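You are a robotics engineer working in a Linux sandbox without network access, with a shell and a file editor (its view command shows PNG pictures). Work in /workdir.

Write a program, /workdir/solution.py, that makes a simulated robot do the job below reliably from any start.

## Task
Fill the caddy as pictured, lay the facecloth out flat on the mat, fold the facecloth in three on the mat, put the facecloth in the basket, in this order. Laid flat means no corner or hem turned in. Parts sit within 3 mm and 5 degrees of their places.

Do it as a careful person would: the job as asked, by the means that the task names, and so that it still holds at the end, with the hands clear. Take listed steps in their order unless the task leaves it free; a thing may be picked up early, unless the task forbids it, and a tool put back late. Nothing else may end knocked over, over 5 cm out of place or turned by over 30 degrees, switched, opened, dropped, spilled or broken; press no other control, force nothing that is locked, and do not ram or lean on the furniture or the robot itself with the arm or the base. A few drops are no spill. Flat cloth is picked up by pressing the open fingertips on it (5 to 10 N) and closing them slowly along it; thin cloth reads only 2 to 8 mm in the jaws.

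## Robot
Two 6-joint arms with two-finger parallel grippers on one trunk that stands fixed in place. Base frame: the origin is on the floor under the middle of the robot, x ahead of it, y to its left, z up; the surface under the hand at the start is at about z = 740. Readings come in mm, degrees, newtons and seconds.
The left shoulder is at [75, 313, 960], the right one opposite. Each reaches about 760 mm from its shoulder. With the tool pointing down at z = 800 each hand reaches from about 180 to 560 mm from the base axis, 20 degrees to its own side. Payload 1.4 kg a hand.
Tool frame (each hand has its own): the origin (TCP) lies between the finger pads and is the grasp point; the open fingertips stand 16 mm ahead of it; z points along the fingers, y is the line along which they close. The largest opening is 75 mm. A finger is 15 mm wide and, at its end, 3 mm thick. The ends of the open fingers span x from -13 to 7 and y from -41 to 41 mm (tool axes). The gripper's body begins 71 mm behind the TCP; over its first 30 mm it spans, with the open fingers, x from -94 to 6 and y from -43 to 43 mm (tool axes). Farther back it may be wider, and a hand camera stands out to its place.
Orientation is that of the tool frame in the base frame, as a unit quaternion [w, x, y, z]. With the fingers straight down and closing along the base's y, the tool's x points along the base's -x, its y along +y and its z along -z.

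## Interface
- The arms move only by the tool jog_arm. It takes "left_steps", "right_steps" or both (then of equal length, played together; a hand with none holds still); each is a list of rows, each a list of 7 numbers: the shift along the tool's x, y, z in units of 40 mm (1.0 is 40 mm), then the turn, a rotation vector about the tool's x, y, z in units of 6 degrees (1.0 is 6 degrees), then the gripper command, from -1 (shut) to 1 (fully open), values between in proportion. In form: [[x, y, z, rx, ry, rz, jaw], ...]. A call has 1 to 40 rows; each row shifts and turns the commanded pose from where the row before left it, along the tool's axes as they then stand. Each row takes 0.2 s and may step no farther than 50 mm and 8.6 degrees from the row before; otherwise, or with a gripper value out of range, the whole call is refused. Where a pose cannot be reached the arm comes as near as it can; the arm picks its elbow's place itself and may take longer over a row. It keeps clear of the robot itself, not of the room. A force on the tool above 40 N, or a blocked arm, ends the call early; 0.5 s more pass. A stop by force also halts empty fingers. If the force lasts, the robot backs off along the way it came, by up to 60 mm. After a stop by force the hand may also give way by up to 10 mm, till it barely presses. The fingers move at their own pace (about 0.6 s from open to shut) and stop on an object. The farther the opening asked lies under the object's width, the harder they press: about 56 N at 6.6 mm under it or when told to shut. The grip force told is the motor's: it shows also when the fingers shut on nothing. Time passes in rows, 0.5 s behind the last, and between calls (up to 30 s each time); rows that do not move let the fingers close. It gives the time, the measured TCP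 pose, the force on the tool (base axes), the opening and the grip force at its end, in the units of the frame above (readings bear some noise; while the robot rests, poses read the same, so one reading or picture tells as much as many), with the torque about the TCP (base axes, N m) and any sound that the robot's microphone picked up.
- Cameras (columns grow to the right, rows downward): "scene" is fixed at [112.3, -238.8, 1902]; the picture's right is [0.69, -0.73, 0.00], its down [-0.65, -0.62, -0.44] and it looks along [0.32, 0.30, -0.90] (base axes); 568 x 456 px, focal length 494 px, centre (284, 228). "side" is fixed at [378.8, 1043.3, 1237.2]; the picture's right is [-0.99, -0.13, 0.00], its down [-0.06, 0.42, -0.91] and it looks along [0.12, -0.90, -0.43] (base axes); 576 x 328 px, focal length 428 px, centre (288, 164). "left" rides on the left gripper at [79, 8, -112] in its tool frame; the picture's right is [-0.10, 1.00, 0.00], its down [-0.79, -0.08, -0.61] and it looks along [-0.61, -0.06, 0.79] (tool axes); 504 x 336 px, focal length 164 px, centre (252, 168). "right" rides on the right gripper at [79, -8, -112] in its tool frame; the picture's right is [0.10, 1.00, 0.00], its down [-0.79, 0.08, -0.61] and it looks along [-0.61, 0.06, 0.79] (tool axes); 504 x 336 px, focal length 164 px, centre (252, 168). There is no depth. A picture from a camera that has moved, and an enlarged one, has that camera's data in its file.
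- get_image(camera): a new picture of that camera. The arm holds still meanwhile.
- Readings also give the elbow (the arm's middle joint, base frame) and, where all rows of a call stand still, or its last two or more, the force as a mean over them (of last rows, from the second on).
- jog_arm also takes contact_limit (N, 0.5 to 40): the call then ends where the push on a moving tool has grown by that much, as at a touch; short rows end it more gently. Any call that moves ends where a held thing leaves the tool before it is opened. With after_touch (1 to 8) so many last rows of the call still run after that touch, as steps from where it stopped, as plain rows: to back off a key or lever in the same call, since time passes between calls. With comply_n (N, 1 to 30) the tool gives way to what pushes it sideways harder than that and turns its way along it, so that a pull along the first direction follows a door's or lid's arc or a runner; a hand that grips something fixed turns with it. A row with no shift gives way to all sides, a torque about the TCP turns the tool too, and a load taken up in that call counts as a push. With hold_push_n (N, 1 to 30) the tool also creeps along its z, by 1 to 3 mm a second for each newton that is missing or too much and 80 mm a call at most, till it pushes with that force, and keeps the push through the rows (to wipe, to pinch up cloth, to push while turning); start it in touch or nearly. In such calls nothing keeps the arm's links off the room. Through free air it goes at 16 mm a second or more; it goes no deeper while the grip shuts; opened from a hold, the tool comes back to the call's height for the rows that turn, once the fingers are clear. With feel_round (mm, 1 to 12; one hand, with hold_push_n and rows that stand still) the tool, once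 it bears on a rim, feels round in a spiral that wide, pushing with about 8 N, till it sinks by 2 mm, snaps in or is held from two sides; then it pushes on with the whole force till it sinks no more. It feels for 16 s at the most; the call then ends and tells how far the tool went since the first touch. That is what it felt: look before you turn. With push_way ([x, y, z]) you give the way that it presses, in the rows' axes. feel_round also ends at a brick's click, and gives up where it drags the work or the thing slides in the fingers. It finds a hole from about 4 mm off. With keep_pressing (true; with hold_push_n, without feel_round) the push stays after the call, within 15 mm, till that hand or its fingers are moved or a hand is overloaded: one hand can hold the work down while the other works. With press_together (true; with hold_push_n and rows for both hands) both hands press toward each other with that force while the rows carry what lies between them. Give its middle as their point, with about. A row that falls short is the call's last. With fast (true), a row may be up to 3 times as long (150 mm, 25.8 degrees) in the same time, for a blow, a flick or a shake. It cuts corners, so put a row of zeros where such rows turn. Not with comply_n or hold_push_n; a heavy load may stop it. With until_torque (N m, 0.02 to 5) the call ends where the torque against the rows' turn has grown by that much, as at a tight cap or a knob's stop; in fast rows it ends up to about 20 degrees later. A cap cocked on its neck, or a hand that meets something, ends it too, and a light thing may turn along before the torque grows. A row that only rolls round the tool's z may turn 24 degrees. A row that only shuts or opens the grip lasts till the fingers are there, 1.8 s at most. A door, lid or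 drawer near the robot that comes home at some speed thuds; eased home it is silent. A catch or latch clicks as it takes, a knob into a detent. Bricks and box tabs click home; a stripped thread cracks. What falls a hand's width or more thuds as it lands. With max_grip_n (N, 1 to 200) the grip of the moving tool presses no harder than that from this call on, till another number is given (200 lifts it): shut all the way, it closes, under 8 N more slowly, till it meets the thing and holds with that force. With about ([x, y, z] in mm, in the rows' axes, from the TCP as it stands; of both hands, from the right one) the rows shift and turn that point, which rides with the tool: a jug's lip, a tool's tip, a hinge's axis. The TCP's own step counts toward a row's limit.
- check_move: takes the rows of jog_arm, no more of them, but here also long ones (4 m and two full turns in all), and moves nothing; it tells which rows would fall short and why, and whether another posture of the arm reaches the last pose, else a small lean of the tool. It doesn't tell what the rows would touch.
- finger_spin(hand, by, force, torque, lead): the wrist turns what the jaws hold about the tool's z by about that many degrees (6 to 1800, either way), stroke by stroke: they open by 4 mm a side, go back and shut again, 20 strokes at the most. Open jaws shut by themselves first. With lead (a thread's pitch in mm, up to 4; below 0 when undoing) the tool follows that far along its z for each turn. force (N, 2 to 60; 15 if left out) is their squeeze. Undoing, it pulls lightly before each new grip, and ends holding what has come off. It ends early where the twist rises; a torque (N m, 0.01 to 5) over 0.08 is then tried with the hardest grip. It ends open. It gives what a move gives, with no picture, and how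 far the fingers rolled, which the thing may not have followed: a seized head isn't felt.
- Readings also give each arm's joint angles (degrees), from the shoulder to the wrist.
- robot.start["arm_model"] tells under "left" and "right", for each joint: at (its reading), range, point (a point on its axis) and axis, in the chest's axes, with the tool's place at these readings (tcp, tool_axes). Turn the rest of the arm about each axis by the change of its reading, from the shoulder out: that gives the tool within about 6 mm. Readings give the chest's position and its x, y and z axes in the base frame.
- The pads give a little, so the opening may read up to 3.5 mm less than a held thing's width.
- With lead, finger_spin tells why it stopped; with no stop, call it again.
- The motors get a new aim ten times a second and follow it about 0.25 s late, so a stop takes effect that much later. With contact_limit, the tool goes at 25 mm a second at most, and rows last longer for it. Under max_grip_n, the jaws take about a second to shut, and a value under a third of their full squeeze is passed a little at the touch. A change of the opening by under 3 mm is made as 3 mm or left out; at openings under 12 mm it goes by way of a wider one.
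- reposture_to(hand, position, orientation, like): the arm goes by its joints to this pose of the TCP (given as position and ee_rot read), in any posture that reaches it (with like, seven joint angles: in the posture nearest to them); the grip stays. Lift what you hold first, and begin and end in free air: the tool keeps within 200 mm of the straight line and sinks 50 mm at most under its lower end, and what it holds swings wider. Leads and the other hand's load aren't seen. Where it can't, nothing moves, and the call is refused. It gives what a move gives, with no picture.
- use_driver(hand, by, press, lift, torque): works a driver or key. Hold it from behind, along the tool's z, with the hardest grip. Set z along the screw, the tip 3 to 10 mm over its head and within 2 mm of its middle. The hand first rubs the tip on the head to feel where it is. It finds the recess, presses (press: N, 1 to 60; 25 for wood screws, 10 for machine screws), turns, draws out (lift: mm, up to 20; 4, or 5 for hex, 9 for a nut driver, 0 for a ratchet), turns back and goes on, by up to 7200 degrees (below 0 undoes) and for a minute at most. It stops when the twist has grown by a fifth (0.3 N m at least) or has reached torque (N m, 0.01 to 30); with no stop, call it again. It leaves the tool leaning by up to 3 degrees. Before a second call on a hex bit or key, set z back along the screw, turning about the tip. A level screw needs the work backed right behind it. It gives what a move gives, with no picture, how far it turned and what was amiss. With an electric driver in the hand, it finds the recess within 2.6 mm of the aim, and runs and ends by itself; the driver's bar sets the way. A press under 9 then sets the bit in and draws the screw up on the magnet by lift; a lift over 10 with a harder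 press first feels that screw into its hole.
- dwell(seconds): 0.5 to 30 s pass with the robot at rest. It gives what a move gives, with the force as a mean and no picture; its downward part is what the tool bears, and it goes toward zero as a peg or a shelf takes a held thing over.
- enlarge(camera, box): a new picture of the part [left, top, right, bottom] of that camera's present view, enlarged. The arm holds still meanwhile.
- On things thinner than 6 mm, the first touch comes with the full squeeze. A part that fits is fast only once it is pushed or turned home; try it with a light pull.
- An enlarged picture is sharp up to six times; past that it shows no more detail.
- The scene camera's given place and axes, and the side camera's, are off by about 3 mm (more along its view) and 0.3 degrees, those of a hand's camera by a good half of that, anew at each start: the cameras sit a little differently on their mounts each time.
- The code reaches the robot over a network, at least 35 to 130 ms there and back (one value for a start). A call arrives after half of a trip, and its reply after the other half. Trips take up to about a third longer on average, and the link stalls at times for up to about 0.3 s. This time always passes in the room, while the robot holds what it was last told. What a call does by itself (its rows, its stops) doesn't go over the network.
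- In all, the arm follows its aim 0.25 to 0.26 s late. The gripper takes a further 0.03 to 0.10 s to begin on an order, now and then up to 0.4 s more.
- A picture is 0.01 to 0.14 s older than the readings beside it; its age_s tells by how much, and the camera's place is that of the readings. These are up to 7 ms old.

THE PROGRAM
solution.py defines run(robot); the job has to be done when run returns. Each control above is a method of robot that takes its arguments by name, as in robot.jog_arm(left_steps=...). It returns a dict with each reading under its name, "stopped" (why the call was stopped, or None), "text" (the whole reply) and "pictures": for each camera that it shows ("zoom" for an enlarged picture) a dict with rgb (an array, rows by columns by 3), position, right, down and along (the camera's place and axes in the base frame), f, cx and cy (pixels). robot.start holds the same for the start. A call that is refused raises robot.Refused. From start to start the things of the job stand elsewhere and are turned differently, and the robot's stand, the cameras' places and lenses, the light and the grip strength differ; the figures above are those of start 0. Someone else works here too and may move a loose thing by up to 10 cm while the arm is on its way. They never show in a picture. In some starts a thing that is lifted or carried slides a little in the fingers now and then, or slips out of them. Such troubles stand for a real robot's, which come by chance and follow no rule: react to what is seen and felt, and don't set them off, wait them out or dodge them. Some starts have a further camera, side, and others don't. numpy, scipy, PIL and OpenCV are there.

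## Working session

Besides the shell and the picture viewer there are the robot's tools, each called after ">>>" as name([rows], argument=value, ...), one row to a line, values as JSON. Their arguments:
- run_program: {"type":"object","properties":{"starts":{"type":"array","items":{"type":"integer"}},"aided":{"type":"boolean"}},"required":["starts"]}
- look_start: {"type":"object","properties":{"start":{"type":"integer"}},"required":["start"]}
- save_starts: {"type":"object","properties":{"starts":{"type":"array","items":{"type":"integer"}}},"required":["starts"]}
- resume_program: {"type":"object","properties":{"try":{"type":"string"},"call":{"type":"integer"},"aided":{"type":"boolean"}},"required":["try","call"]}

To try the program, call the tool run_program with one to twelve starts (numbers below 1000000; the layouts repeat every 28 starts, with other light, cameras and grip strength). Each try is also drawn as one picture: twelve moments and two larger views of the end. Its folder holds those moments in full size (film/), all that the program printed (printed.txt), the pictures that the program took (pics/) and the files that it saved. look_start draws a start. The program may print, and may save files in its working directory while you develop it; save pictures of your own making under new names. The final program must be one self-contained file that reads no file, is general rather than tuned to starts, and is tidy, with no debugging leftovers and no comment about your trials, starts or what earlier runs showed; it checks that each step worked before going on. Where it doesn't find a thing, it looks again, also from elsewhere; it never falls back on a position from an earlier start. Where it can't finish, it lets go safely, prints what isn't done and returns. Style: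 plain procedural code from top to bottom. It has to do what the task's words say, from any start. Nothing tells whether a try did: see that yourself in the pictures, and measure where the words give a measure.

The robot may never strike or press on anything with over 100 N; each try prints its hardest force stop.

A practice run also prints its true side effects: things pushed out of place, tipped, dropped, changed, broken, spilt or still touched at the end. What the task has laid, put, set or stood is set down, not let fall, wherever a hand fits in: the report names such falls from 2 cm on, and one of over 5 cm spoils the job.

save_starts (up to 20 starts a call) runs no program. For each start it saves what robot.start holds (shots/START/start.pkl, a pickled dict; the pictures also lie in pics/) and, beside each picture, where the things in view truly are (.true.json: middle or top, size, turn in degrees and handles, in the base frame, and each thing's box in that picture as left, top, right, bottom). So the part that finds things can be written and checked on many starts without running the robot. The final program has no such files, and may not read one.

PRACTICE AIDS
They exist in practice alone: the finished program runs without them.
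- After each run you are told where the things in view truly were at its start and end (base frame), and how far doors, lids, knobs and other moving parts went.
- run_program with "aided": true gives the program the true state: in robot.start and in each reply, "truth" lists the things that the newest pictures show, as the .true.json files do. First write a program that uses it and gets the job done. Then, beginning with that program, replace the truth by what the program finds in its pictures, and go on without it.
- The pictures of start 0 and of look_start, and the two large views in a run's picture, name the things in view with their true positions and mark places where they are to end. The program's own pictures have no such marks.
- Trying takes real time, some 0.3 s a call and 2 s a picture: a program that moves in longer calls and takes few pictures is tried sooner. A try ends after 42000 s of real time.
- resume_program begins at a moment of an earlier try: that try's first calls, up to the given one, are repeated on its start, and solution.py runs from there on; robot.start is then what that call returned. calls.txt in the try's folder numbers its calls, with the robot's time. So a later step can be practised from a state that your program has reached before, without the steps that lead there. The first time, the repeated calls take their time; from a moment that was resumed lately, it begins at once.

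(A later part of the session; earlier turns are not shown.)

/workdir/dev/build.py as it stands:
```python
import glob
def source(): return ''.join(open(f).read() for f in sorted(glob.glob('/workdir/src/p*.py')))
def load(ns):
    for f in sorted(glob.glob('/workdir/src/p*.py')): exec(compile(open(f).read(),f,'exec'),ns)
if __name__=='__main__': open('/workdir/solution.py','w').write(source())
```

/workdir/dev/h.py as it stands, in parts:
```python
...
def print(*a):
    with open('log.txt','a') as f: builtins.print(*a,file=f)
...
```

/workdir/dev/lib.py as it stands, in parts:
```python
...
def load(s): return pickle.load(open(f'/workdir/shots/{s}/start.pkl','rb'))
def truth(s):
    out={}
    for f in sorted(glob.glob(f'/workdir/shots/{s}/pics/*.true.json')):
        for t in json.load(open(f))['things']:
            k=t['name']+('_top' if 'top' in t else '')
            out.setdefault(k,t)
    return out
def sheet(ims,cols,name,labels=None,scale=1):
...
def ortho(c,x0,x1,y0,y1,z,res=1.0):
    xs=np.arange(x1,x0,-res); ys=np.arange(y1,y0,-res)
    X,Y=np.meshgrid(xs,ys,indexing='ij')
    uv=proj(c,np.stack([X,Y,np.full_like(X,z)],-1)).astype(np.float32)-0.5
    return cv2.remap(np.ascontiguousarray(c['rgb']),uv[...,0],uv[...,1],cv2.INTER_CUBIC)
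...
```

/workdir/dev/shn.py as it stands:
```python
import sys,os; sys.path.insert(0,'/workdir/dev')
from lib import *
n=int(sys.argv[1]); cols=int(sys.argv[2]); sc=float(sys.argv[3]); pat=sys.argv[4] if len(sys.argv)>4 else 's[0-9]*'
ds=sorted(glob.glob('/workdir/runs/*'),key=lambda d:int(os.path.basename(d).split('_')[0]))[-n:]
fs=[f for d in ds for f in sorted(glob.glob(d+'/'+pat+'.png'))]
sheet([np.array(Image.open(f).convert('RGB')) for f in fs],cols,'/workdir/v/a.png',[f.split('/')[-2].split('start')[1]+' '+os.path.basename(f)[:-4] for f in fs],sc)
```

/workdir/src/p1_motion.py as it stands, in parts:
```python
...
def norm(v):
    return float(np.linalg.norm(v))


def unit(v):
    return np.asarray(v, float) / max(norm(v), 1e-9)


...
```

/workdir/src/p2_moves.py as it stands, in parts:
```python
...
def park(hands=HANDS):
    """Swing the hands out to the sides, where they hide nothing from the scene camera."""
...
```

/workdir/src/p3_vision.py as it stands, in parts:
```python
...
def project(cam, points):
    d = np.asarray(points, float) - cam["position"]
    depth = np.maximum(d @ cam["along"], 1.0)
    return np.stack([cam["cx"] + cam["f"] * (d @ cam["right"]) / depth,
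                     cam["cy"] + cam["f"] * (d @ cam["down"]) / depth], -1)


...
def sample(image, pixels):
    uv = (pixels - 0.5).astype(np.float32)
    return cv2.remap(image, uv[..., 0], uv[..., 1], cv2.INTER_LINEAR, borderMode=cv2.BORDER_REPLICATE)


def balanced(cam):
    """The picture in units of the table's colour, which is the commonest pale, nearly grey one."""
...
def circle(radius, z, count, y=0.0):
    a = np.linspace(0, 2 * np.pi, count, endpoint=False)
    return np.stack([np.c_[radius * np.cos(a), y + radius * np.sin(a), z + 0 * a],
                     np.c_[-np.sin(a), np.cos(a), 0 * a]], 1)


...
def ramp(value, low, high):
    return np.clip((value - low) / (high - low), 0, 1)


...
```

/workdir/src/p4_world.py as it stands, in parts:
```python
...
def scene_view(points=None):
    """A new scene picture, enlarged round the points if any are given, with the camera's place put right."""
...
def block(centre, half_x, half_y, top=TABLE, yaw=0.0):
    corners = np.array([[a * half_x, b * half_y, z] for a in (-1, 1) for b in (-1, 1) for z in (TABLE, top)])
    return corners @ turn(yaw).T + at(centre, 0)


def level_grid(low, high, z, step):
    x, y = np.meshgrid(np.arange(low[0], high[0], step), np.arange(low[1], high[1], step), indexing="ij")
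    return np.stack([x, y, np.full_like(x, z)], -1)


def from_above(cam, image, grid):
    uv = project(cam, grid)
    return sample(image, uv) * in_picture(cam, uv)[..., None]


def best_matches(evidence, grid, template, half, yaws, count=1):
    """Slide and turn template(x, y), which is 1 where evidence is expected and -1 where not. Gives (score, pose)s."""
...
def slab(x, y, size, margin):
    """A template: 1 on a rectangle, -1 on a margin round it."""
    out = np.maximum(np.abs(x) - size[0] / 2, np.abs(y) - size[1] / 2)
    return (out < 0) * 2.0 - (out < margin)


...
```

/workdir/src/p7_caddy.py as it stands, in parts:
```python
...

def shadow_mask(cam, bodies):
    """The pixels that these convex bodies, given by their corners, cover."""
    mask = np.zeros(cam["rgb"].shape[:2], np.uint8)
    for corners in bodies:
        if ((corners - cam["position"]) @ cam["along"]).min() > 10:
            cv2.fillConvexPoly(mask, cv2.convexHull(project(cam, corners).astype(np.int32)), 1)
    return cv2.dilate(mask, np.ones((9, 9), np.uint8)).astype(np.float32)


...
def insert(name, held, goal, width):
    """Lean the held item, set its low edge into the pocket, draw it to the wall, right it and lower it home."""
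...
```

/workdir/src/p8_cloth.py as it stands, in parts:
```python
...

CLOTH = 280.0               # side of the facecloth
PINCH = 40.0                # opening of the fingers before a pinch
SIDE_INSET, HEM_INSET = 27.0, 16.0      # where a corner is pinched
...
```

```bash
cd /workdir; python3 dev/shn.py 6 6 0.5; cut -c1-190 runs/013_start4/log.txt | grep -v -E "^(left|right)_|^chest"; for s in 3 5; do grep -E "^(held|UNREACH|drag|flat|shut|pressed|dragged|up|laid)" runs/013_start$s/log.txt | cut -c1-190; done
```

```text
mat [418.8  12.3  -0.3]
cal True
cal True
over right 45.1 P [ 303.4 -268.8  765.3] lag [0.2, 0.36, 0.5, -0.25, -0.17, -0.39] F [-1.0, 0.0, 1.3] w 39.9 0.1 
pressed right 46.8 P [ 302.9 -269.1  757.8] lag [0.09, -1.48, 0.23, 1.61, -0.36, -0.39] F [-0.7, -0.44, 6.51] w 39.9 0.2 
clock: 46.8
right joints allow a turn about the tool's z of: [240.0, -10.0]
shut right 50.6 P [ 302.2 -271.2  757.8] lag [0.02, -1.55, 0.14, 1.51, -1.08, -0.3] F [-1.0, 0.14, 10.05] w 4.2 34.2 
held ['right']
dragged right 55.0 P [420.8 120.2 772.9] lag [0.33, 0.26, 0.79, -1.56, 0.19, 0.88] F [5.4, 3.8, -1.3] w 4.2 33.7 
opened right 56.9 P [420.5 120.5 770.3] lag [0.28, 0.27, 0.17, -0.89, 0.2, 0.98] F [-1.8, -2.83, -0.34] w 39.9 0.0 
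before resync right 58.2 P [421.9 121.9 846.6] lag [-0.01, -1.28, 1.73, -0.63, -0.04, 0.06] F [-0.9, -1.7, -0.4] w 39.9 0.1 
after resync right 59.0 P [419.8 118.6 841.6] lag [0.05, -1.1, 0.41, -0.35, -0.03, 0.06] F [3.8, 5.3, 0.3] w 39.9 0.1 
drag [[361, -122, 747], [376, -188, 743], [241, -43, 748], [441, 147, 748]] 0.49 789.0 65.7
over left 71.3 P [427.8 121.9 771.2] lag [0.03, 0.85, -0.64, -0.7, 0.49, -0.44] F [0.0, -0.8, 1.2] w 39.9 0.1 
over right 71.3 P [266.8 -32.1 771. ] lag [0.03, 0.97, 0.08, -0.52, -0.38, -0.09] F [2.5, 2.5, 0.3] w 39.9 0.2 
pressed left 73.1 P [429.6 121.2 768.2] lag [-0.01, 0.51, -0.68, 0.08, 0.41, -0.15] F [-1.66, 0.55, 4.22] w 39.9 0.0 
pressed right 73.1 P [266.7 -31.7 762.5] lag [-0.03, -0.32, -0.38, 1.34, -0.35, -0.19] F [0.31, -0.79, 4.77] w 39.9 0.1 
shut left 77.3 P [427.9 118.9 767.7] lag [-0.1, 0.51, -0.76, 0.1, 1.1, -0.35] F [-1.24, -0.6, 5.97] w 5.3 33.4 
shut right 77.3 P [272.5 -24.8 762.7] lag [-0.07, -0.4, -0.29, 3.39, -0.08, -0.3] F [0.13, -1.04, 5.8] w 4.2 33.7 
held ['left', 'right']
up left 80.6 P [ 454.3  110.4 1055.8] lag [-0.18, 2.19, -4.11, 2.15, 0.55, 0.34] F [-7.4, 3.3, -6.3] w 4.9 32.7 
up right 80.6 P [ 454.1  -83.6 1060.4] lag [-0.39, 0.13, 0.63, -0.9, 0.38, -0.85] F [-6.6, -3.0, -4.3] w 4.2 33.7 
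hang [[465, 131, 824], [462, -105, 809], [454, -91, 1028], [460, 123, 1024]] 0.2 1059.0
laid left 88.0 P [282.8 113.8 766. ] lag [0.36, 1.57, -0.13, -1.18, -0.12, 0.78] F [-1.0, 1.3, 8.0] w 4.9 33.2 
laid right 88.0 P [283.8 -85.3 765.5] lag [-0.08, 1.31, 0.18, -0.72, -0.08, 0.64] F [0.3, 0.4, 2.0] w 4.2 33.7 
opened left 90.5 P [284.1 113.1 766.2] lag [-0.68, 1.13, 0.71, 0.38, 2.74, -0.98] F [0.2, -4.5, 8.9] w 39.1 0.1 
opened right 90.5 P [284.2 -92.5 763.6] lag [-0.93, 0.53, 0.95, 0.07, 1.07, -1.15] F [2.0, 3.5, 3.2] w 39.5 0.0 
before resync left 91.9 P [281.5 117.2 841.1] lag [0.25, -0.69, -1.45, 1.47, -0.09, 0.37] F [-0.7, 0.4, -2.2] w 39.5 0.0 
after resync left 92.7 P [283.  115.6 844.5] lag [0.17, -0.69, -0.53, 0.6, -0.1, 0.37] F [0.1, -0.2, -1.4] w 39.5 0.1 
before resync right 92.7 P [279.  -94.1 844.7] lag [-0.21, -0.55, -0.76, 0.18, 0.21, -0.08] F [-0.5, 0.4, -2.8] w 39.9 0.1 
after resync right 93.5 P [281.7 -94.  845.7] lag [0.03, -0.67, -0.3, 0.06, 0.19, 0.02] F [-3.0, -1.5, -1.0] w 39.9 0.0 
flat [[522, 168, 747], [552, -117, 750], [272, -126, 748], [271, 145, 747]] 0.93 771.0 99.3
CHECKPOINT flat 100.3
end 99.3 754.5218110084534
pressed right 45.6 P [ 327.9 -308.5  758.1] lag [0.33, -1.2, -0.78, 2.35, -0.62, -0.0] F [-0.78, -0.4, 6.28] w 40.0 0.4 
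shut right 51.3 P [ 330.3 -309.1  758.3] lag [0.2, -1.34, -0.68, 2.83, -1.1, -0.1] F [-2.66, -0.06, 9.68] w 0.0 6.7 
held []
dragged right 52.6 P [ 332.4 -287.   811. ] lag [0.0, 0.0, 0.0, 0.0, 0.0, 0.0] F [-1.5, -1.2, 0.2] w 0.0 6.9 stopped in row 3 (right hand): the held thing left the tool; the commanded pose i
drag [[390, -401, 743], [401, -503, 743], [402, -535, 743], [306, -286, 744]] 0.3 800.0 63.6
pressed left 75.2 P [ 328.1 -293.8  762.5] lag [0.19, 1.04, -3.28, 3.44, 0.71, 0.28] F [-2.01, 5.04, 2.4] w 40.0 0.1 
pressed right 75.2 P [ 408.8 -502.3  762.9] lag [0.03, -1.08, 0.01, 3.25, 0.28, -0.55] F [-1.27, -0.16, 4.85] w 40.0 0.0 
shut left 81.0 P [ 329.3 -297.7  763.7] lag [0.13, 0.67, -2.76, 4.26, 0.6, 0.09] F [-0.84, 2.34, 2.36] w 0.0 5.9 
shut right 81.0 P [ 411.1 -500.2  762.9] lag [-0.15, -1.24, -0.09, 3.84, 0.98, -0.55] F [-1.77, 1.12, 4.85] w 2.9 33.9 
held ['right']
up left 85.4 P [ 508.6   67.  1056.2] lag [0.6, 3.72, -7.37, 4.3, 0.76, -0.19] F [-7.1, 4.1, -4.2] w 0.0 6.7 
up right 85.4 P [ 508.1 -133.6 1041.6] lag [0.15, -1.93, 0.2, -0.87, 0.57, -0.21] F [-1.4, -1.5, -3.7] w 2.6 33.4 
laid left 92.8 P [333.5  69.4 760.4] lag [0.41, 0.38, -0.09, -1.01, -0.39, 0.75] F [0.2, 0.9, 7.2] w 0.0 6.6 
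laid right 92.8 P [ 343.9 -134.1  766.7] lag [0.46, 0.95, 1.28, -0.85, -0.49, 0.58] F [2.2, -0.7, 6.7] w 2.6 32.7 
flat [[554, -231, 743], [557, -92, 759], [314, -128, 757], [587, -59, 747]] 0.39 780.0 103.5
pressed right 44.4 P [ 431.7 -314.   761.1] lag [0.14, -0.14, 0.17, 1.13, 0.19, -0.23] F [-1.34, -0.43, 5.15] w 39.8 0.1 
shut right 46.5 P [ 436.8 -315.4  762.3] lag [0.11, -0.25, 0.51, 1.8, -0.49, -0.24] F [-1.66, 0.36, 7.64] w 3.4 52.4 
held ['right']
dragged right 50.5 P [578.9  24.8 775.3] lag [0.47, -2.7, 7.18, -4.04, -0.86, -0.42] F [-3.2, -2.4, 1.0] w 3.2 51.9 
drag [[484, -219, 746], [515, -296, 743], [388, -53, 748], [574, 51, 750]] 0.5 784.0 61.0
pressed left 70.0 P [562.8  27.5 765.1] lag [-0.07, -0.21, 0.53, 0.49, -0.62, -0.37] F [-3.73, 1.96, 3.32] w 40.0 0.0 
pressed right 70.0 P [422.7 -48.3 764.7] lag [0.17, -0.19, 0.2, 0.67, 0.61, 0.46] F [-0.96, -1.13, 4.18] w 40.1 0.1 
shut left 72.0 P [562.1  22.9 765.6] lag [-0.13, -0.01, 0.08, 1.25, 0.67, -0.46] F [-2.4, 1.1, 5.82] w 4.2 50.5 
shut right 72.0 P [432.1 -44.3 764.9] lag [0.25, -0.2, 0.22, 2.9, -0.08, 0.06] F [-0.43, -0.33, 4.84] w 3.8 51.7 
held ['left', 'right']
up left 73.5 P [559.7  16.  791.2] lag [-3.46, -18.38, -16.31, 9.15, 17.83, 26.53] F [-7.7, 3.8, -1.6] w 3.8 48.8 
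up right 73.5 P [430.5 -47.3 773.9] lag [-18.29, -12.08, -33.46, -3.92, -9.08, -86.62] F [2.1, 0.7, -2.0] w 3.8 52.0 
laid left 79.0 P [630.7 -40.8 782.6] lag [0.9, -15.86, 27.71, 33.39, 10.69, 37.76] F [11.8, -7.0, -2.2] w 3.8 49.4 
laid right 79.0 P [ 501.8 -110.9  765.7] lag [-14.3, -3.56, 1.58, 3.69, -51.26, -76.39] F [0.5, 1.0, -0.1] w 3.7 51.6 
flat [[484, -219, 746], [504, -300, 743], [459, -126, 749], [659, -14, 751]] 0.35 801.0 91.7
```

View /workdir/v/a.png

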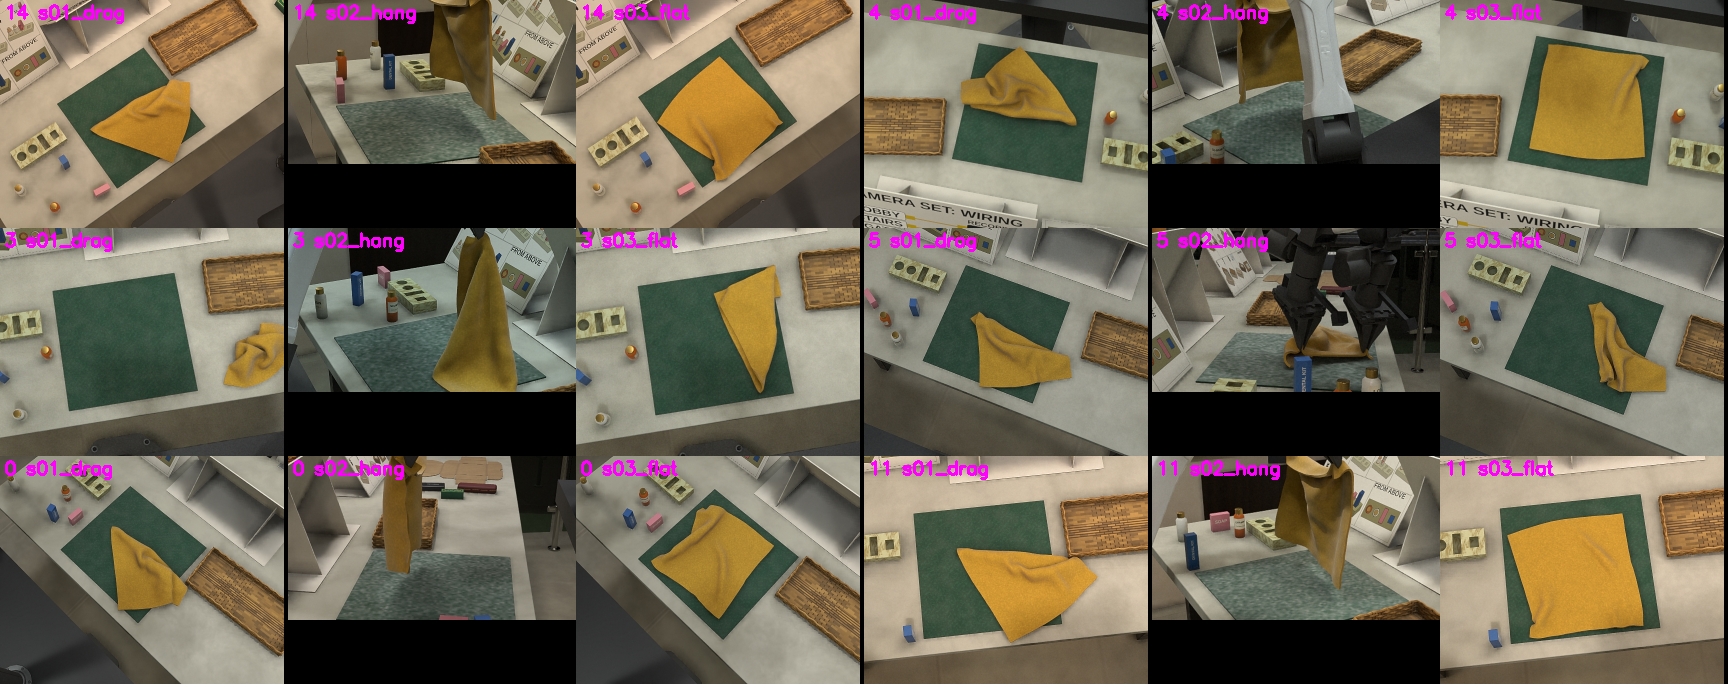

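```bash
cd /workdir; cat > dev/top.py <<'E'
# top-down sheet of kept scene pictures: top.py run pattern cols [res] [half] [dx dy]
import sys,os; sys.path.insert(0,'/workdir/dev')
from lib import *
run,pat,cols=sys.argv[1],sys.argv[2],int(sys.argv[3]); res=float(sys.argv[4]) if len(sys.argv)>4 else 1.0
half=float(sys.argv[5]) if len(sys.argv)>5 else 200; dx,dy=(float(sys.argv[6]),float(sys.argv[7])) if len(sys.argv)>7 else (0,0)
ims=[];lab=[]
for d in sorted(glob.glob(f'/workdir/runs/{run}*'),key=lambda d:(d.split('_')[0],int(d.split('start')[1].split('_')[0]))):
    s=int(d.split('start')[1].split('_')[0]); m=truth(s%28)['mat_top']['top']
    for f in sorted(sum((glob.glob(f'{d}/s*{p}*.pkl') for p in pat.split(',')),[])):
        c=pickle.load(open(f,'rb')); c=c.get('cam',c)
        ims.append(ortho(c,m[0]+dx-half,m[0]+dx+half,m[1]+dy-half,m[1]+dy+half,746,res)); lab.append(f"{s} {os.path.basename(f)[1:-4]}")
sheet(ims,cols,'/workdir/v/a.png',lab)
E
python3 dev/top.py 013 flat 3 0.85; for s in 0 11 14; do grep -E "^(held|UNREACH|drag|flat|shut|laid|opened|hang)" runs/013_start$s/log.txt | sed -E 's/lag \[[^]]*\]//' | cut -c1-150; done
```

```text
shut right 49.7 P [ 396.6 -190.8  761. ]  F [-0.47, -0.31, 1.24] w 3.8 33.5 
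held ['right']
dragged right 53.7 P [472.1 145.7 783.2]  F [-6.4, -7.4, 1.3] w 3.6 32.5 
opened right 55.6 P [471.  144.7 774.7]  F [-1.01, -1.86, -0.31] w 39.6 0.0 
drag [[435, -101, 746], [424, -171, 743], [287, -44, 749], [477, 166, 747]] 0.51 790.0 64.6
shut left 76.1 P [467.4 135.2 765.5]  F [-2.31, 0.33, 5.83] w 4.8 35.3 
shut right 76.1 P [325.3 -21.9 763.6]  F [-0.34, 0.13, 5.03] w 3.9 34.9 
held ['left', 'right']
hang [[508, 207, 835], [513, -46, 791], [503, -46, 1011], [507, 170, 1010]] 0.19 1052.0
laid left 87.1 P [336.8 165.6 764.5]  F [0.8, 1.3, 7.4] w 4.5 33.3 
laid right 87.1 P [347.5 -29.2 767.6]  F [1.7, 0.8, 2.4] w 3.9 34.7 
opened left 89.6 P [337.6 172.5 763.8]  F [1.3, -2.3, 8.8] w 39.8 0.2 
opened right 89.6 P [344.  -38.6 764.3]  F [1.6, 3.2, 3.9] w 39.5 0.1 
flat [[560, 212, 747], [613, -38, 750], [333, -68, 748], [322, 198, 747]] 0.82 780.0 98.5
shut right 50.5 P [ 392.1 -177.   759.7]  F [-0.22, 1.04, 7.98] w 4.3 36.0 
held ['right']
dragged right 54.1 P [518.1  85.9 765.5]  F [-1.5, -2.5, 2.1] w 4.3 35.6 
opened right 56.5 P [530.2  96.4 778.5]  F [0.46, -0.01, 0.38] w 40.2 0.0 
drag [[444, -116, 747], [462, -223, 745], [317, 21, 743], [576, 129, 747]] 0.63 784.0 65.7
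shut left 77.7 P [558.4 100.4 765. ]  F [-2.61, -0.02, 5.8] w 5.1 35.1 
shut right 77.7 P [358.   20.1 765.6]  F [0.96, 0.91, 6.83] w 3.9 36.8 
held ['left', 'right']
hang [[541, 203, 813], [561, -48, 773], [541, -48, 1000], [544, 174, 1003]] 0.17 1036.0
laid left 90.4 P [396.8 160.3 764.1]  F [3.3, -0.1, 7.7] w 5.1 32.5 
laid right 90.4 P [391.2 -40.9 766.9]  F [-1.6, -3.4, 8.2] w 3.5 35.5 
opened left 93.1 P [396.1 166.9 762.8]  F [1.8, -3.6, 7.6] w 39.4 0.1 
opened right 93.1 P [391.8 -44.5 765.5]  F [3.1, 4.0, 4.8] w 40.2 0.1 
flat [[614, 221, 750], [641, -63, 749], [358, -75, 747], [360, 190, 747]] 0.92 762.0 102.5
shut right 49.6 P [ 362.4 -330.6  759.3]  F [-1.41, 0.29, 7.43] w 4.2 37.5 
held ['right']
dragged right 53.6 P [475.8  63.2 779.3]  F [-5.6, -5.5, 1.4] w 4.0 37.0 
opened right 55.5 P [475.8  64.8 776.8]  F [-0.14, -0.52, 0.52] w 39.9 0.0 
drag [[404, -166, 747], [449, -265, 744], [265, -55, 743], [503, 95, 747]] 0.62 785.0 64.5
shut left 78.4 P [484.4  61.2 765.4]  F [0.68, -1.2, 1.16] w 4.4 38.1 
shut right 78.4 P [306.9 -51.  765.4]  F [0.33, -0.15, 1.1] w 3.8 37.5 
held ['left', 'right']
hang [[513, 80, 819], [560, -172, 797], [507, -149, 1024], [500, 70, 1004]] 0.22 1054.0
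laid left 89.6 P [307.8  52.  765.6]  F [-0.8, 1.3, 4.3] w 4.2 36.4 
laid right 89.6 P [ 341.3 -143.4  775.3]  F [-0.3, -1.3, 2.3] w 3.6 37.0 
opened left 91.7 P [306.   61.3 763. ]  F [1.7, -3.0, 3.4] w 40.3 0.1 
opened right 91.7 P [ 334.3 -160.4  768.1]  F [0.6, 0.2, -0.6] w 39.7 0.2 
flat [[537, 133, 747], [602, -145, 750], [321, -175, 748], [294, 91, 747]] 0.92 771.0 100.6
```

View /workdir/v/a.png

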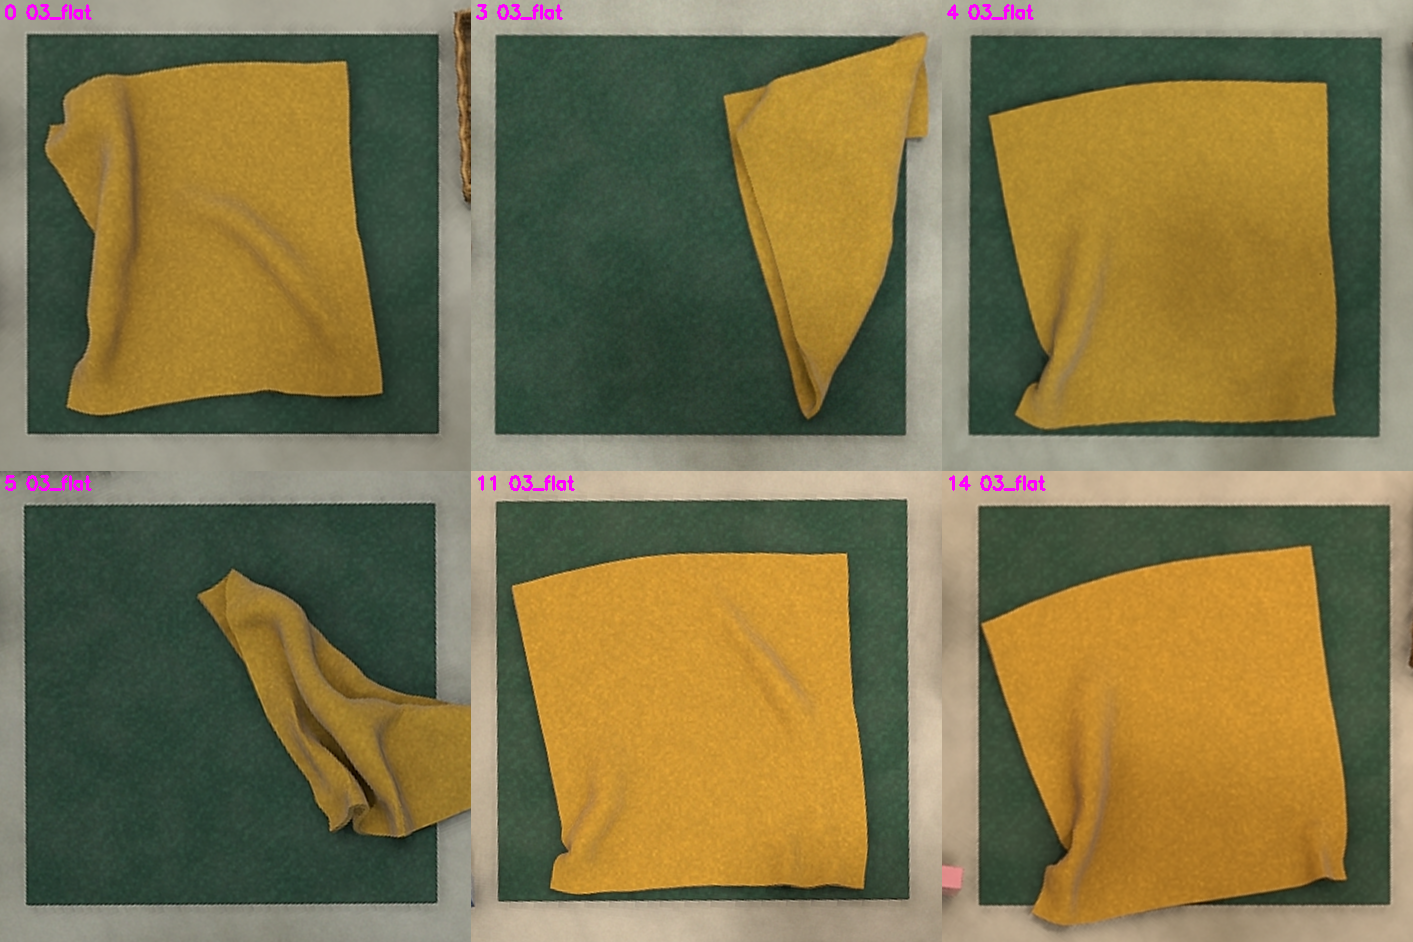

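```bash
cd /workdir
python3 - <<'E'
import sys; sys.path.insert(0,'/workdir/dev')
from lib import *
import build; build.load(globals())
np.set_printoptions(precision=2,suppress=True,linewidth=200)
for s in (1,2,4,6,8,9,11,14,26,27):
    d=pickle.load(open(f'runs/007_start{s}/cal.pkl','rb')); t=truth(s)
    out=[]
    for key,c0,hx,hy,z in (('z_cloth',t['facecloth']['centre'],35,60,780),('z_basket',t['basket']['centre'],55,140,745)):
        c=d[key]; im=balanced(c); g=level_grid((c0[0]-hx,c0[1]-hy),(c0[0]+hx,c0[1]+hy),z,2); v=from_above(c,im,g).reshape(-1,3)
        out.append((np.percentile(v[:,2]/v[:,0],[5,50,95]),np.percentile(v[:,1]/v[:,0],[5,50,95]),np.percentile(v[:,0],[5,50,95])))
    print(s,'cloth',*out[0],' basket',*out[1])
E
```

```text
Traceback (most recent call last):
  File "<stdin>", line 8, in <module>
KeyError: 'basket'
```

```bash
cd /workdir; python3 - <<'E'
import sys; sys.path.insert(0,'/workdir/dev')
from lib import *
import build; build.load(globals())
np.set_printoptions(precision=2,suppress=True,linewidth=200)
for s in (1,2,4,6,8,9,11,14,26,27):
    d=pickle.load(open(f'runs/007_start{s}/cal.pkl','rb')); t=truth(s)
    out=[]
    for key,c0,hx,hy,z in (('z_cloth',t['facecloth']['centre'],35,60,780),('z_basket',t['basket_top']['top'],45,130,745)):
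        c=d[key]; im=balanced(c); g=level_grid((c0[0]-hx,c0[1]-hy),(c0[0]+hx,c0[1]+hy),z,2); v=from_above(c,im,g).reshape(-1,3)+1e-3
        out.append((np.percentile(v[:,2]/v[:,0],[5,50,95]),np.percentile(v[:,1]/v[:,0],[5,50,95]),np.percentile(v[:,0],[5,50,95])))
    print(s,'cloth',*out[0],' basket',*out[1])
print(sorted((round(truth(s)['basket_top']['top'][0]),round(truth(s)['basket_top']['top'][1]),round(truth(s)['basket_top']['yaw']+90)) for s in range(28)))
E
```

```text
1 cloth [0.29 0.33 0.51] [0.76 0.79 0.82] [0.72 0.94 1.04]  basket [0.44 0.53 0.6 ] [0.72 0.8  0.82] [0.56 0.81 0.99]
2 cloth [0.31 0.39 0.57] [0.76 0.8  0.84] [0.7  1.04 1.18]  basket [0.49 0.55 0.61] [0.76 0.81 0.82] [0.55 0.82 1.01]
4 cloth [0.28 0.37 0.92] [0.73 0.79 0.97] [0.51 1.02 1.18]  basket [0.5  0.55 0.6 ] [0.76 0.8  0.81] [0.59 0.81 1.01]
6 cloth [0.33 0.38 0.58] [0.79 0.81 0.85] [0.69 0.94 1.04]  basket [0.49 0.55 0.61] [0.75 0.79 0.82] [0.59 0.83 0.99]
8 cloth [0.29 0.36 0.54] [0.75 0.79 0.83] [0.75 1.15 1.23]  basket [0.47 0.55 0.61] [0.75 0.8  0.82] [0.57 0.84 1.02]
9 cloth [0.27 0.35 0.64] [0.73 0.78 0.85] [0.55 0.9  1.1 ]  basket [0.47 0.55 0.61] [0.74 0.79 0.81] [0.54 0.81 1.02]
11 cloth [0.28 0.35 0.55] [0.75 0.79 0.83] [0.65 0.92 1.07]  basket [0.48 0.55 0.6 ] [0.74 0.8  0.82] [0.57 0.82 1.  ]
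14 cloth [0.27 0.34 0.53] [0.74 0.79 0.83] [0.58 0.98 1.09]  basket [0.47 0.54 0.6 ] [0.74 0.8  0.82] [0.57 0.81 0.98]
26 cloth [0.27 0.38 0.61] [0.73 0.78 0.84] [0.6  1.09 1.25]  basket [0.46 0.53 0.59] [0.74 0.78 0.8 ] [0.56 0.8  0.99]
27 cloth [0.28 0.36 0.55] [0.74 0.78 0.83] [0.62 0.96 1.11]  basket [0.49 0.54 0.6 ] [0.76 0.79 0.81] [0.58 0.81 1.01]
[(538, -372, 9), (558, -368, 1), (564, -407, -5), (565, -376, -4), (566, -470, 5), (571, -462, -4), (575, -284, 6), (580, -305, 3), (584, -416, 11), (586, -434, 8), (586, -400, -3), (588, -360, -2), (591, -403, -2), (593, -300, 10), (595, -327, 0), (600, -316, -1), (603, -309, 6), (618, -308, -8), (637, -319, 0), (639, -369, 9), (640, -382, -4), (650, -407, 0), (665, -469, 3), (667, -391, 3), (667, -367, 1), (688, -441, 1), (691, -415, 5), (703, -433, -4)]
```

```bash
cd /workdir; git init -q 2>/dev/null; cat > .gitignore <<'E'
runs
shots
v
start0
*.pkl
__pycache__
E
git add -A >/dev/null 2>&1; git -c user.name=a -c user.email=a@b commit -qm "state" ; mv src/p8_cloth.py src/p9_cloth.py; cat > src/p8_see_cloth.py <<'E'


# ---------------------------------------------------------------- seeing the cloth and the basket

CLOTH = 285.0               # side of the facecloth
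CLOTH_TOP = MAT_TOP + 3
BASKET_SIZE, BASKET_TOP = (150.0, 340.0), TABLE + 32


def warmth(c):
    """About 0.55 for the cloth, 0.4 for wicker and 0 or less for the table and the mat."""
    return (c[..., 0] - c[..., 2]) / (c[..., 0] + 0.15)


def find_basket():
    cam = scene_view(block(S["mat"][:2] + [90, -400], 190, 280, BASKET_TOP))
    grid = level_grid(S["mat"][:2] + [-200, -800], S["mat"][:2] + [350, -100], (TABLE + BASKET_TOP) / 2, 2.0)
    warm = cv2.GaussianBlur(warmth(from_above(cam, balanced(cam), grid)), (0, 0), 1.5)
    wicker = ramp(warm, 0.12, 0.28) * (1 - 0.8 * ramp(warm, 0.44, 0.52))
    score, pose = best_matches(wicker, grid, lambda x, y: slab(x, y, BASKET_SIZE, 25), 215, np.arange(-40, 41, 4.0))[0]
    score, pose = best_matches(wicker, grid, lambda x, y: slab(x, y, BASKET_SIZE, 25), 215, pose[2] + np.arange(-3, 4.0))[0]
    S["basket"] = pose if score > 0.45 else None
    return S["basket"] is not None


def cloth_mask(cam, grid):
    """The largest patch of the cloth's colour on this grid, leaving out the basket and the caddy."""
    warm = warmth(from_above(cam, cv2.GaussianBlur(balanced(cam), (0, 0), 0.7), grid))
    mask = warm > 0.27
    for place, size, top in ((S.get("basket"), BASKET_SIZE, BASKET_TOP), (S.get("caddy"), CADDY_SIZE, CADDY_TOP + 70)):
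        if place is not None:
            body = block(place, size[0] / 2 + 4, size[1] / 2 + 4, top, place[2])
            mask &= sample(shadow_mask(cam, [body], 1), project(cam, grid)) < 0.5
    labels, count = ndimage.label(ndimage.binary_opening(mask, iterations=1))
    core = ndimage.sum(warm > 0.47, labels, np.arange(count + 1))
    return ndimage.binary_fill_holes(labels == core[1:].argmax() + 1) if count else mask & False


def outline_of(mask, grid):
    """Points a millimetre apart round the patch, anticlockwise as seen from above."""
    cells = max(cv2.findContours(mask.astype(np.uint8), cv2.RETR_EXTERNAL, cv2.CHAIN_APPROX_NONE)[0], key=len)[:, 0]
    points = ndimage.gaussian_filter1d(grid[cells[:, 1], cells[:, 0], :2], 1.5, axis=0, mode="wrap")
    if cv2.contourArea(points.astype(np.float32), oriented=True) < 0:
        points = points[::-1]
    points = np.r_[points, points[:1]]
    run = np.r_[0, np.cumsum(np.linalg.norm(np.diff(points, axis=0), axis=1))]
    return np.stack([np.interp(np.arange(run[-1]), run, points[:, k]) for k in (0, 1)], 1)


def corners_of(outline, span=30):
    """The outline's corners in order: place along it, point, directions of the edges after and before, angle."""
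    after, before = np.roll(outline, -span, 0) - outline, np.roll(outline, span, 0) - outline
    angle = np.degrees(np.arctan2(after[:, 0] * before[:, 1] - after[:, 1] * before[:, 0], (after * before).sum(1))) % 360
    sharpest = (angle == ndimage.minimum_filter1d(angle, 2 * span + 1, mode="wrap")) & (angle < 132)
    return [{"index": i, "point": outline[i], "after": unit(after[i]), "before": unit(before[i]), "angle": angle[i]}
            for i in np.flatnonzero(sharpest)]


def describe_cloth(cam, low, high):
    grid = level_grid(low, high, CLOTH_TOP, 1.0)
    mask = cloth_mask(cam, grid)
    if mask.sum() < 6000:
        return None
    outline = outline_of(mask, grid)
    return {"outline": outline, "corners": corners_of(outline), "area": float(mask.sum()), "centre": grid[mask].mean(0)[:2]}


def look_at_cloth():
    """The cloth's outline, corners, area and centre as the scene camera sees them with the hands out of the way."""
    park()
    cloth = describe_cloth(scene_view(), S["mat"][:2] - [280, 750], S["mat"][:2] + [225, 400])
    if cloth is None:
        return None
    low, high = cloth["outline"].min(0) - 25, cloth["outline"].max(0) + 25
    cam = scene_view(block((low + high) / 2, *(high - low) / 2, CLOTH_TOP))
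    cloth = describe_cloth(cam, low, high)
    debug_cloth(cam, cloth)
    return cloth


def edge_between(cloth, first, second):
    count = (second["index"] - first["index"]) % len(cloth["outline"])
    return np.roll(cloth["outline"], -first["index"], 0)[:count + 1]
E
python3 - <<'E'
import re
p='/workdir/src/p7_caddy.py'; s=open(p).read()
s=s.replace('def shadow_mask(cam, bodies):','def shadow_mask(cam, bodies, spread=9):').replace('np.ones((9, 9), np.uint8)).astype','np.ones((spread, spread), np.uint8)).astype')
open(p,'w').write(s)
p='/workdir/src/p9_cloth.py'; s=open(p).read()
s=s.replace('CLOTH = 280.0               # side of the facecloth\n','')
open(p,'w').write(s)
E
cat > dev/t_cloth.py <<'E'
import sys,os; sys.path.insert(0,'/workdir/dev')
from lib import *
import build; build.load(globals())
np.set_printoptions(precision=1,suppress=True,linewidth=200)
def draw(cam,cloth,half=210,res=1.2):
    x,y=cloth['centre']; o=ortho(cam,x-half,x+half,y-half,y+half,747,res).copy()
    P=lambda p:(int((y+half-p[1])/res),int((x+half-p[0])/res))
    for p in cloth['outline'][::4]: cv2.circle(o,P(p),0,(0,0,255),-1)
    for c in cloth['corners']:
        cv2.circle(o,P(c['point']),4,(255,0,255),1); cv2.putText(o,str(int(c['angle'])),P(c['point']-(c['after']+c['before'])*14),0,0.45,(255,255,255),1)
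    return o
def world(s):
    t=truth(s%28); S['mat']=np.r_[t['mat_top']['top'][:2],0]; S['basket']=np.r_[t['basket_top']['top'][:2],t['basket_top']['yaw']+90]; S['caddy']=S['mat']+[80,300,0]
if __name__=='__main__':
    ims=[];lab=[]
    for f in sorted(sum((glob.glob(p) for p in sys.argv[2:]),[])):
        s=int(f.split('start')[1].split('/')[0].split('_')[0]); world(s); c=pickle.load(open(f,'rb')); c=c.get('z_cloth',c.get('cam',c))
        cl=describe_cloth(c,S['mat'][:2]-[280,750],S['mat'][:2]+[225,400])
        if cl is None: continue
        k=cl['corners']; print(s,os.path.basename(f),int(cl['area']),round(cl['area']/CLOTH**2,2),[len(edge_between(cl,a,b)) for a,b in zip(k,k[1:]+k[:1])])
        ims.append(draw(c,cl)); lab.append(f'{s} '+os.path.basename(f)[1:-4])
    sheet(ims,int(sys.argv[1]),'/workdir/v/a.png',lab)
E
python3 dev/t_cloth.py 5 'runs/013*/s*drag.pkl' 'runs/013*/s*flat.pkl' 'runs/007_start[249]/cal.pkl'
```

```text
2 cal.pkl 25147 0.31 [156, 121, 108, 269]
4 cal.pkl 18186 0.22 [50, 116, 120, 287]
9 cal.pkl 19028 0.23 [153, 120, 305]
0 s01_drag.pkl 43126 0.53 [63, 336, 288, 193]
0 s03_flat.pkl 69907 0.86 [285, 237, 64, 237, 273]
11 s01_drag.pkl 52346 0.64 [55, 344, 283, 287]
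11 s03_flat.pkl 76666 0.94 [287, 289, 265, 272]
14 s01_drag.pkl 51964 0.64 [59, 324, 284, 286]
14 s03_flat.pkl 76904 0.95 [288, 292, 270, 272]
3 s01_drag.pkl 19986 0.25 [61, 100, 127, 295]
3 s03_flat.pkl 32840 0.4 [77, 180, 285, 288]
4 s01_drag.pkl 40678 0.5 [56, 334, 282, 205]
4 s03_flat.pkl 77417 0.95 [284, 291, 271, 277]
5 s01_drag.pkl 41787 0.51 [67, 336, 223, 274]
5 s03_flat.pkl 28842 0.36 [66, 312, 230, 193]bash: git: command not found
```

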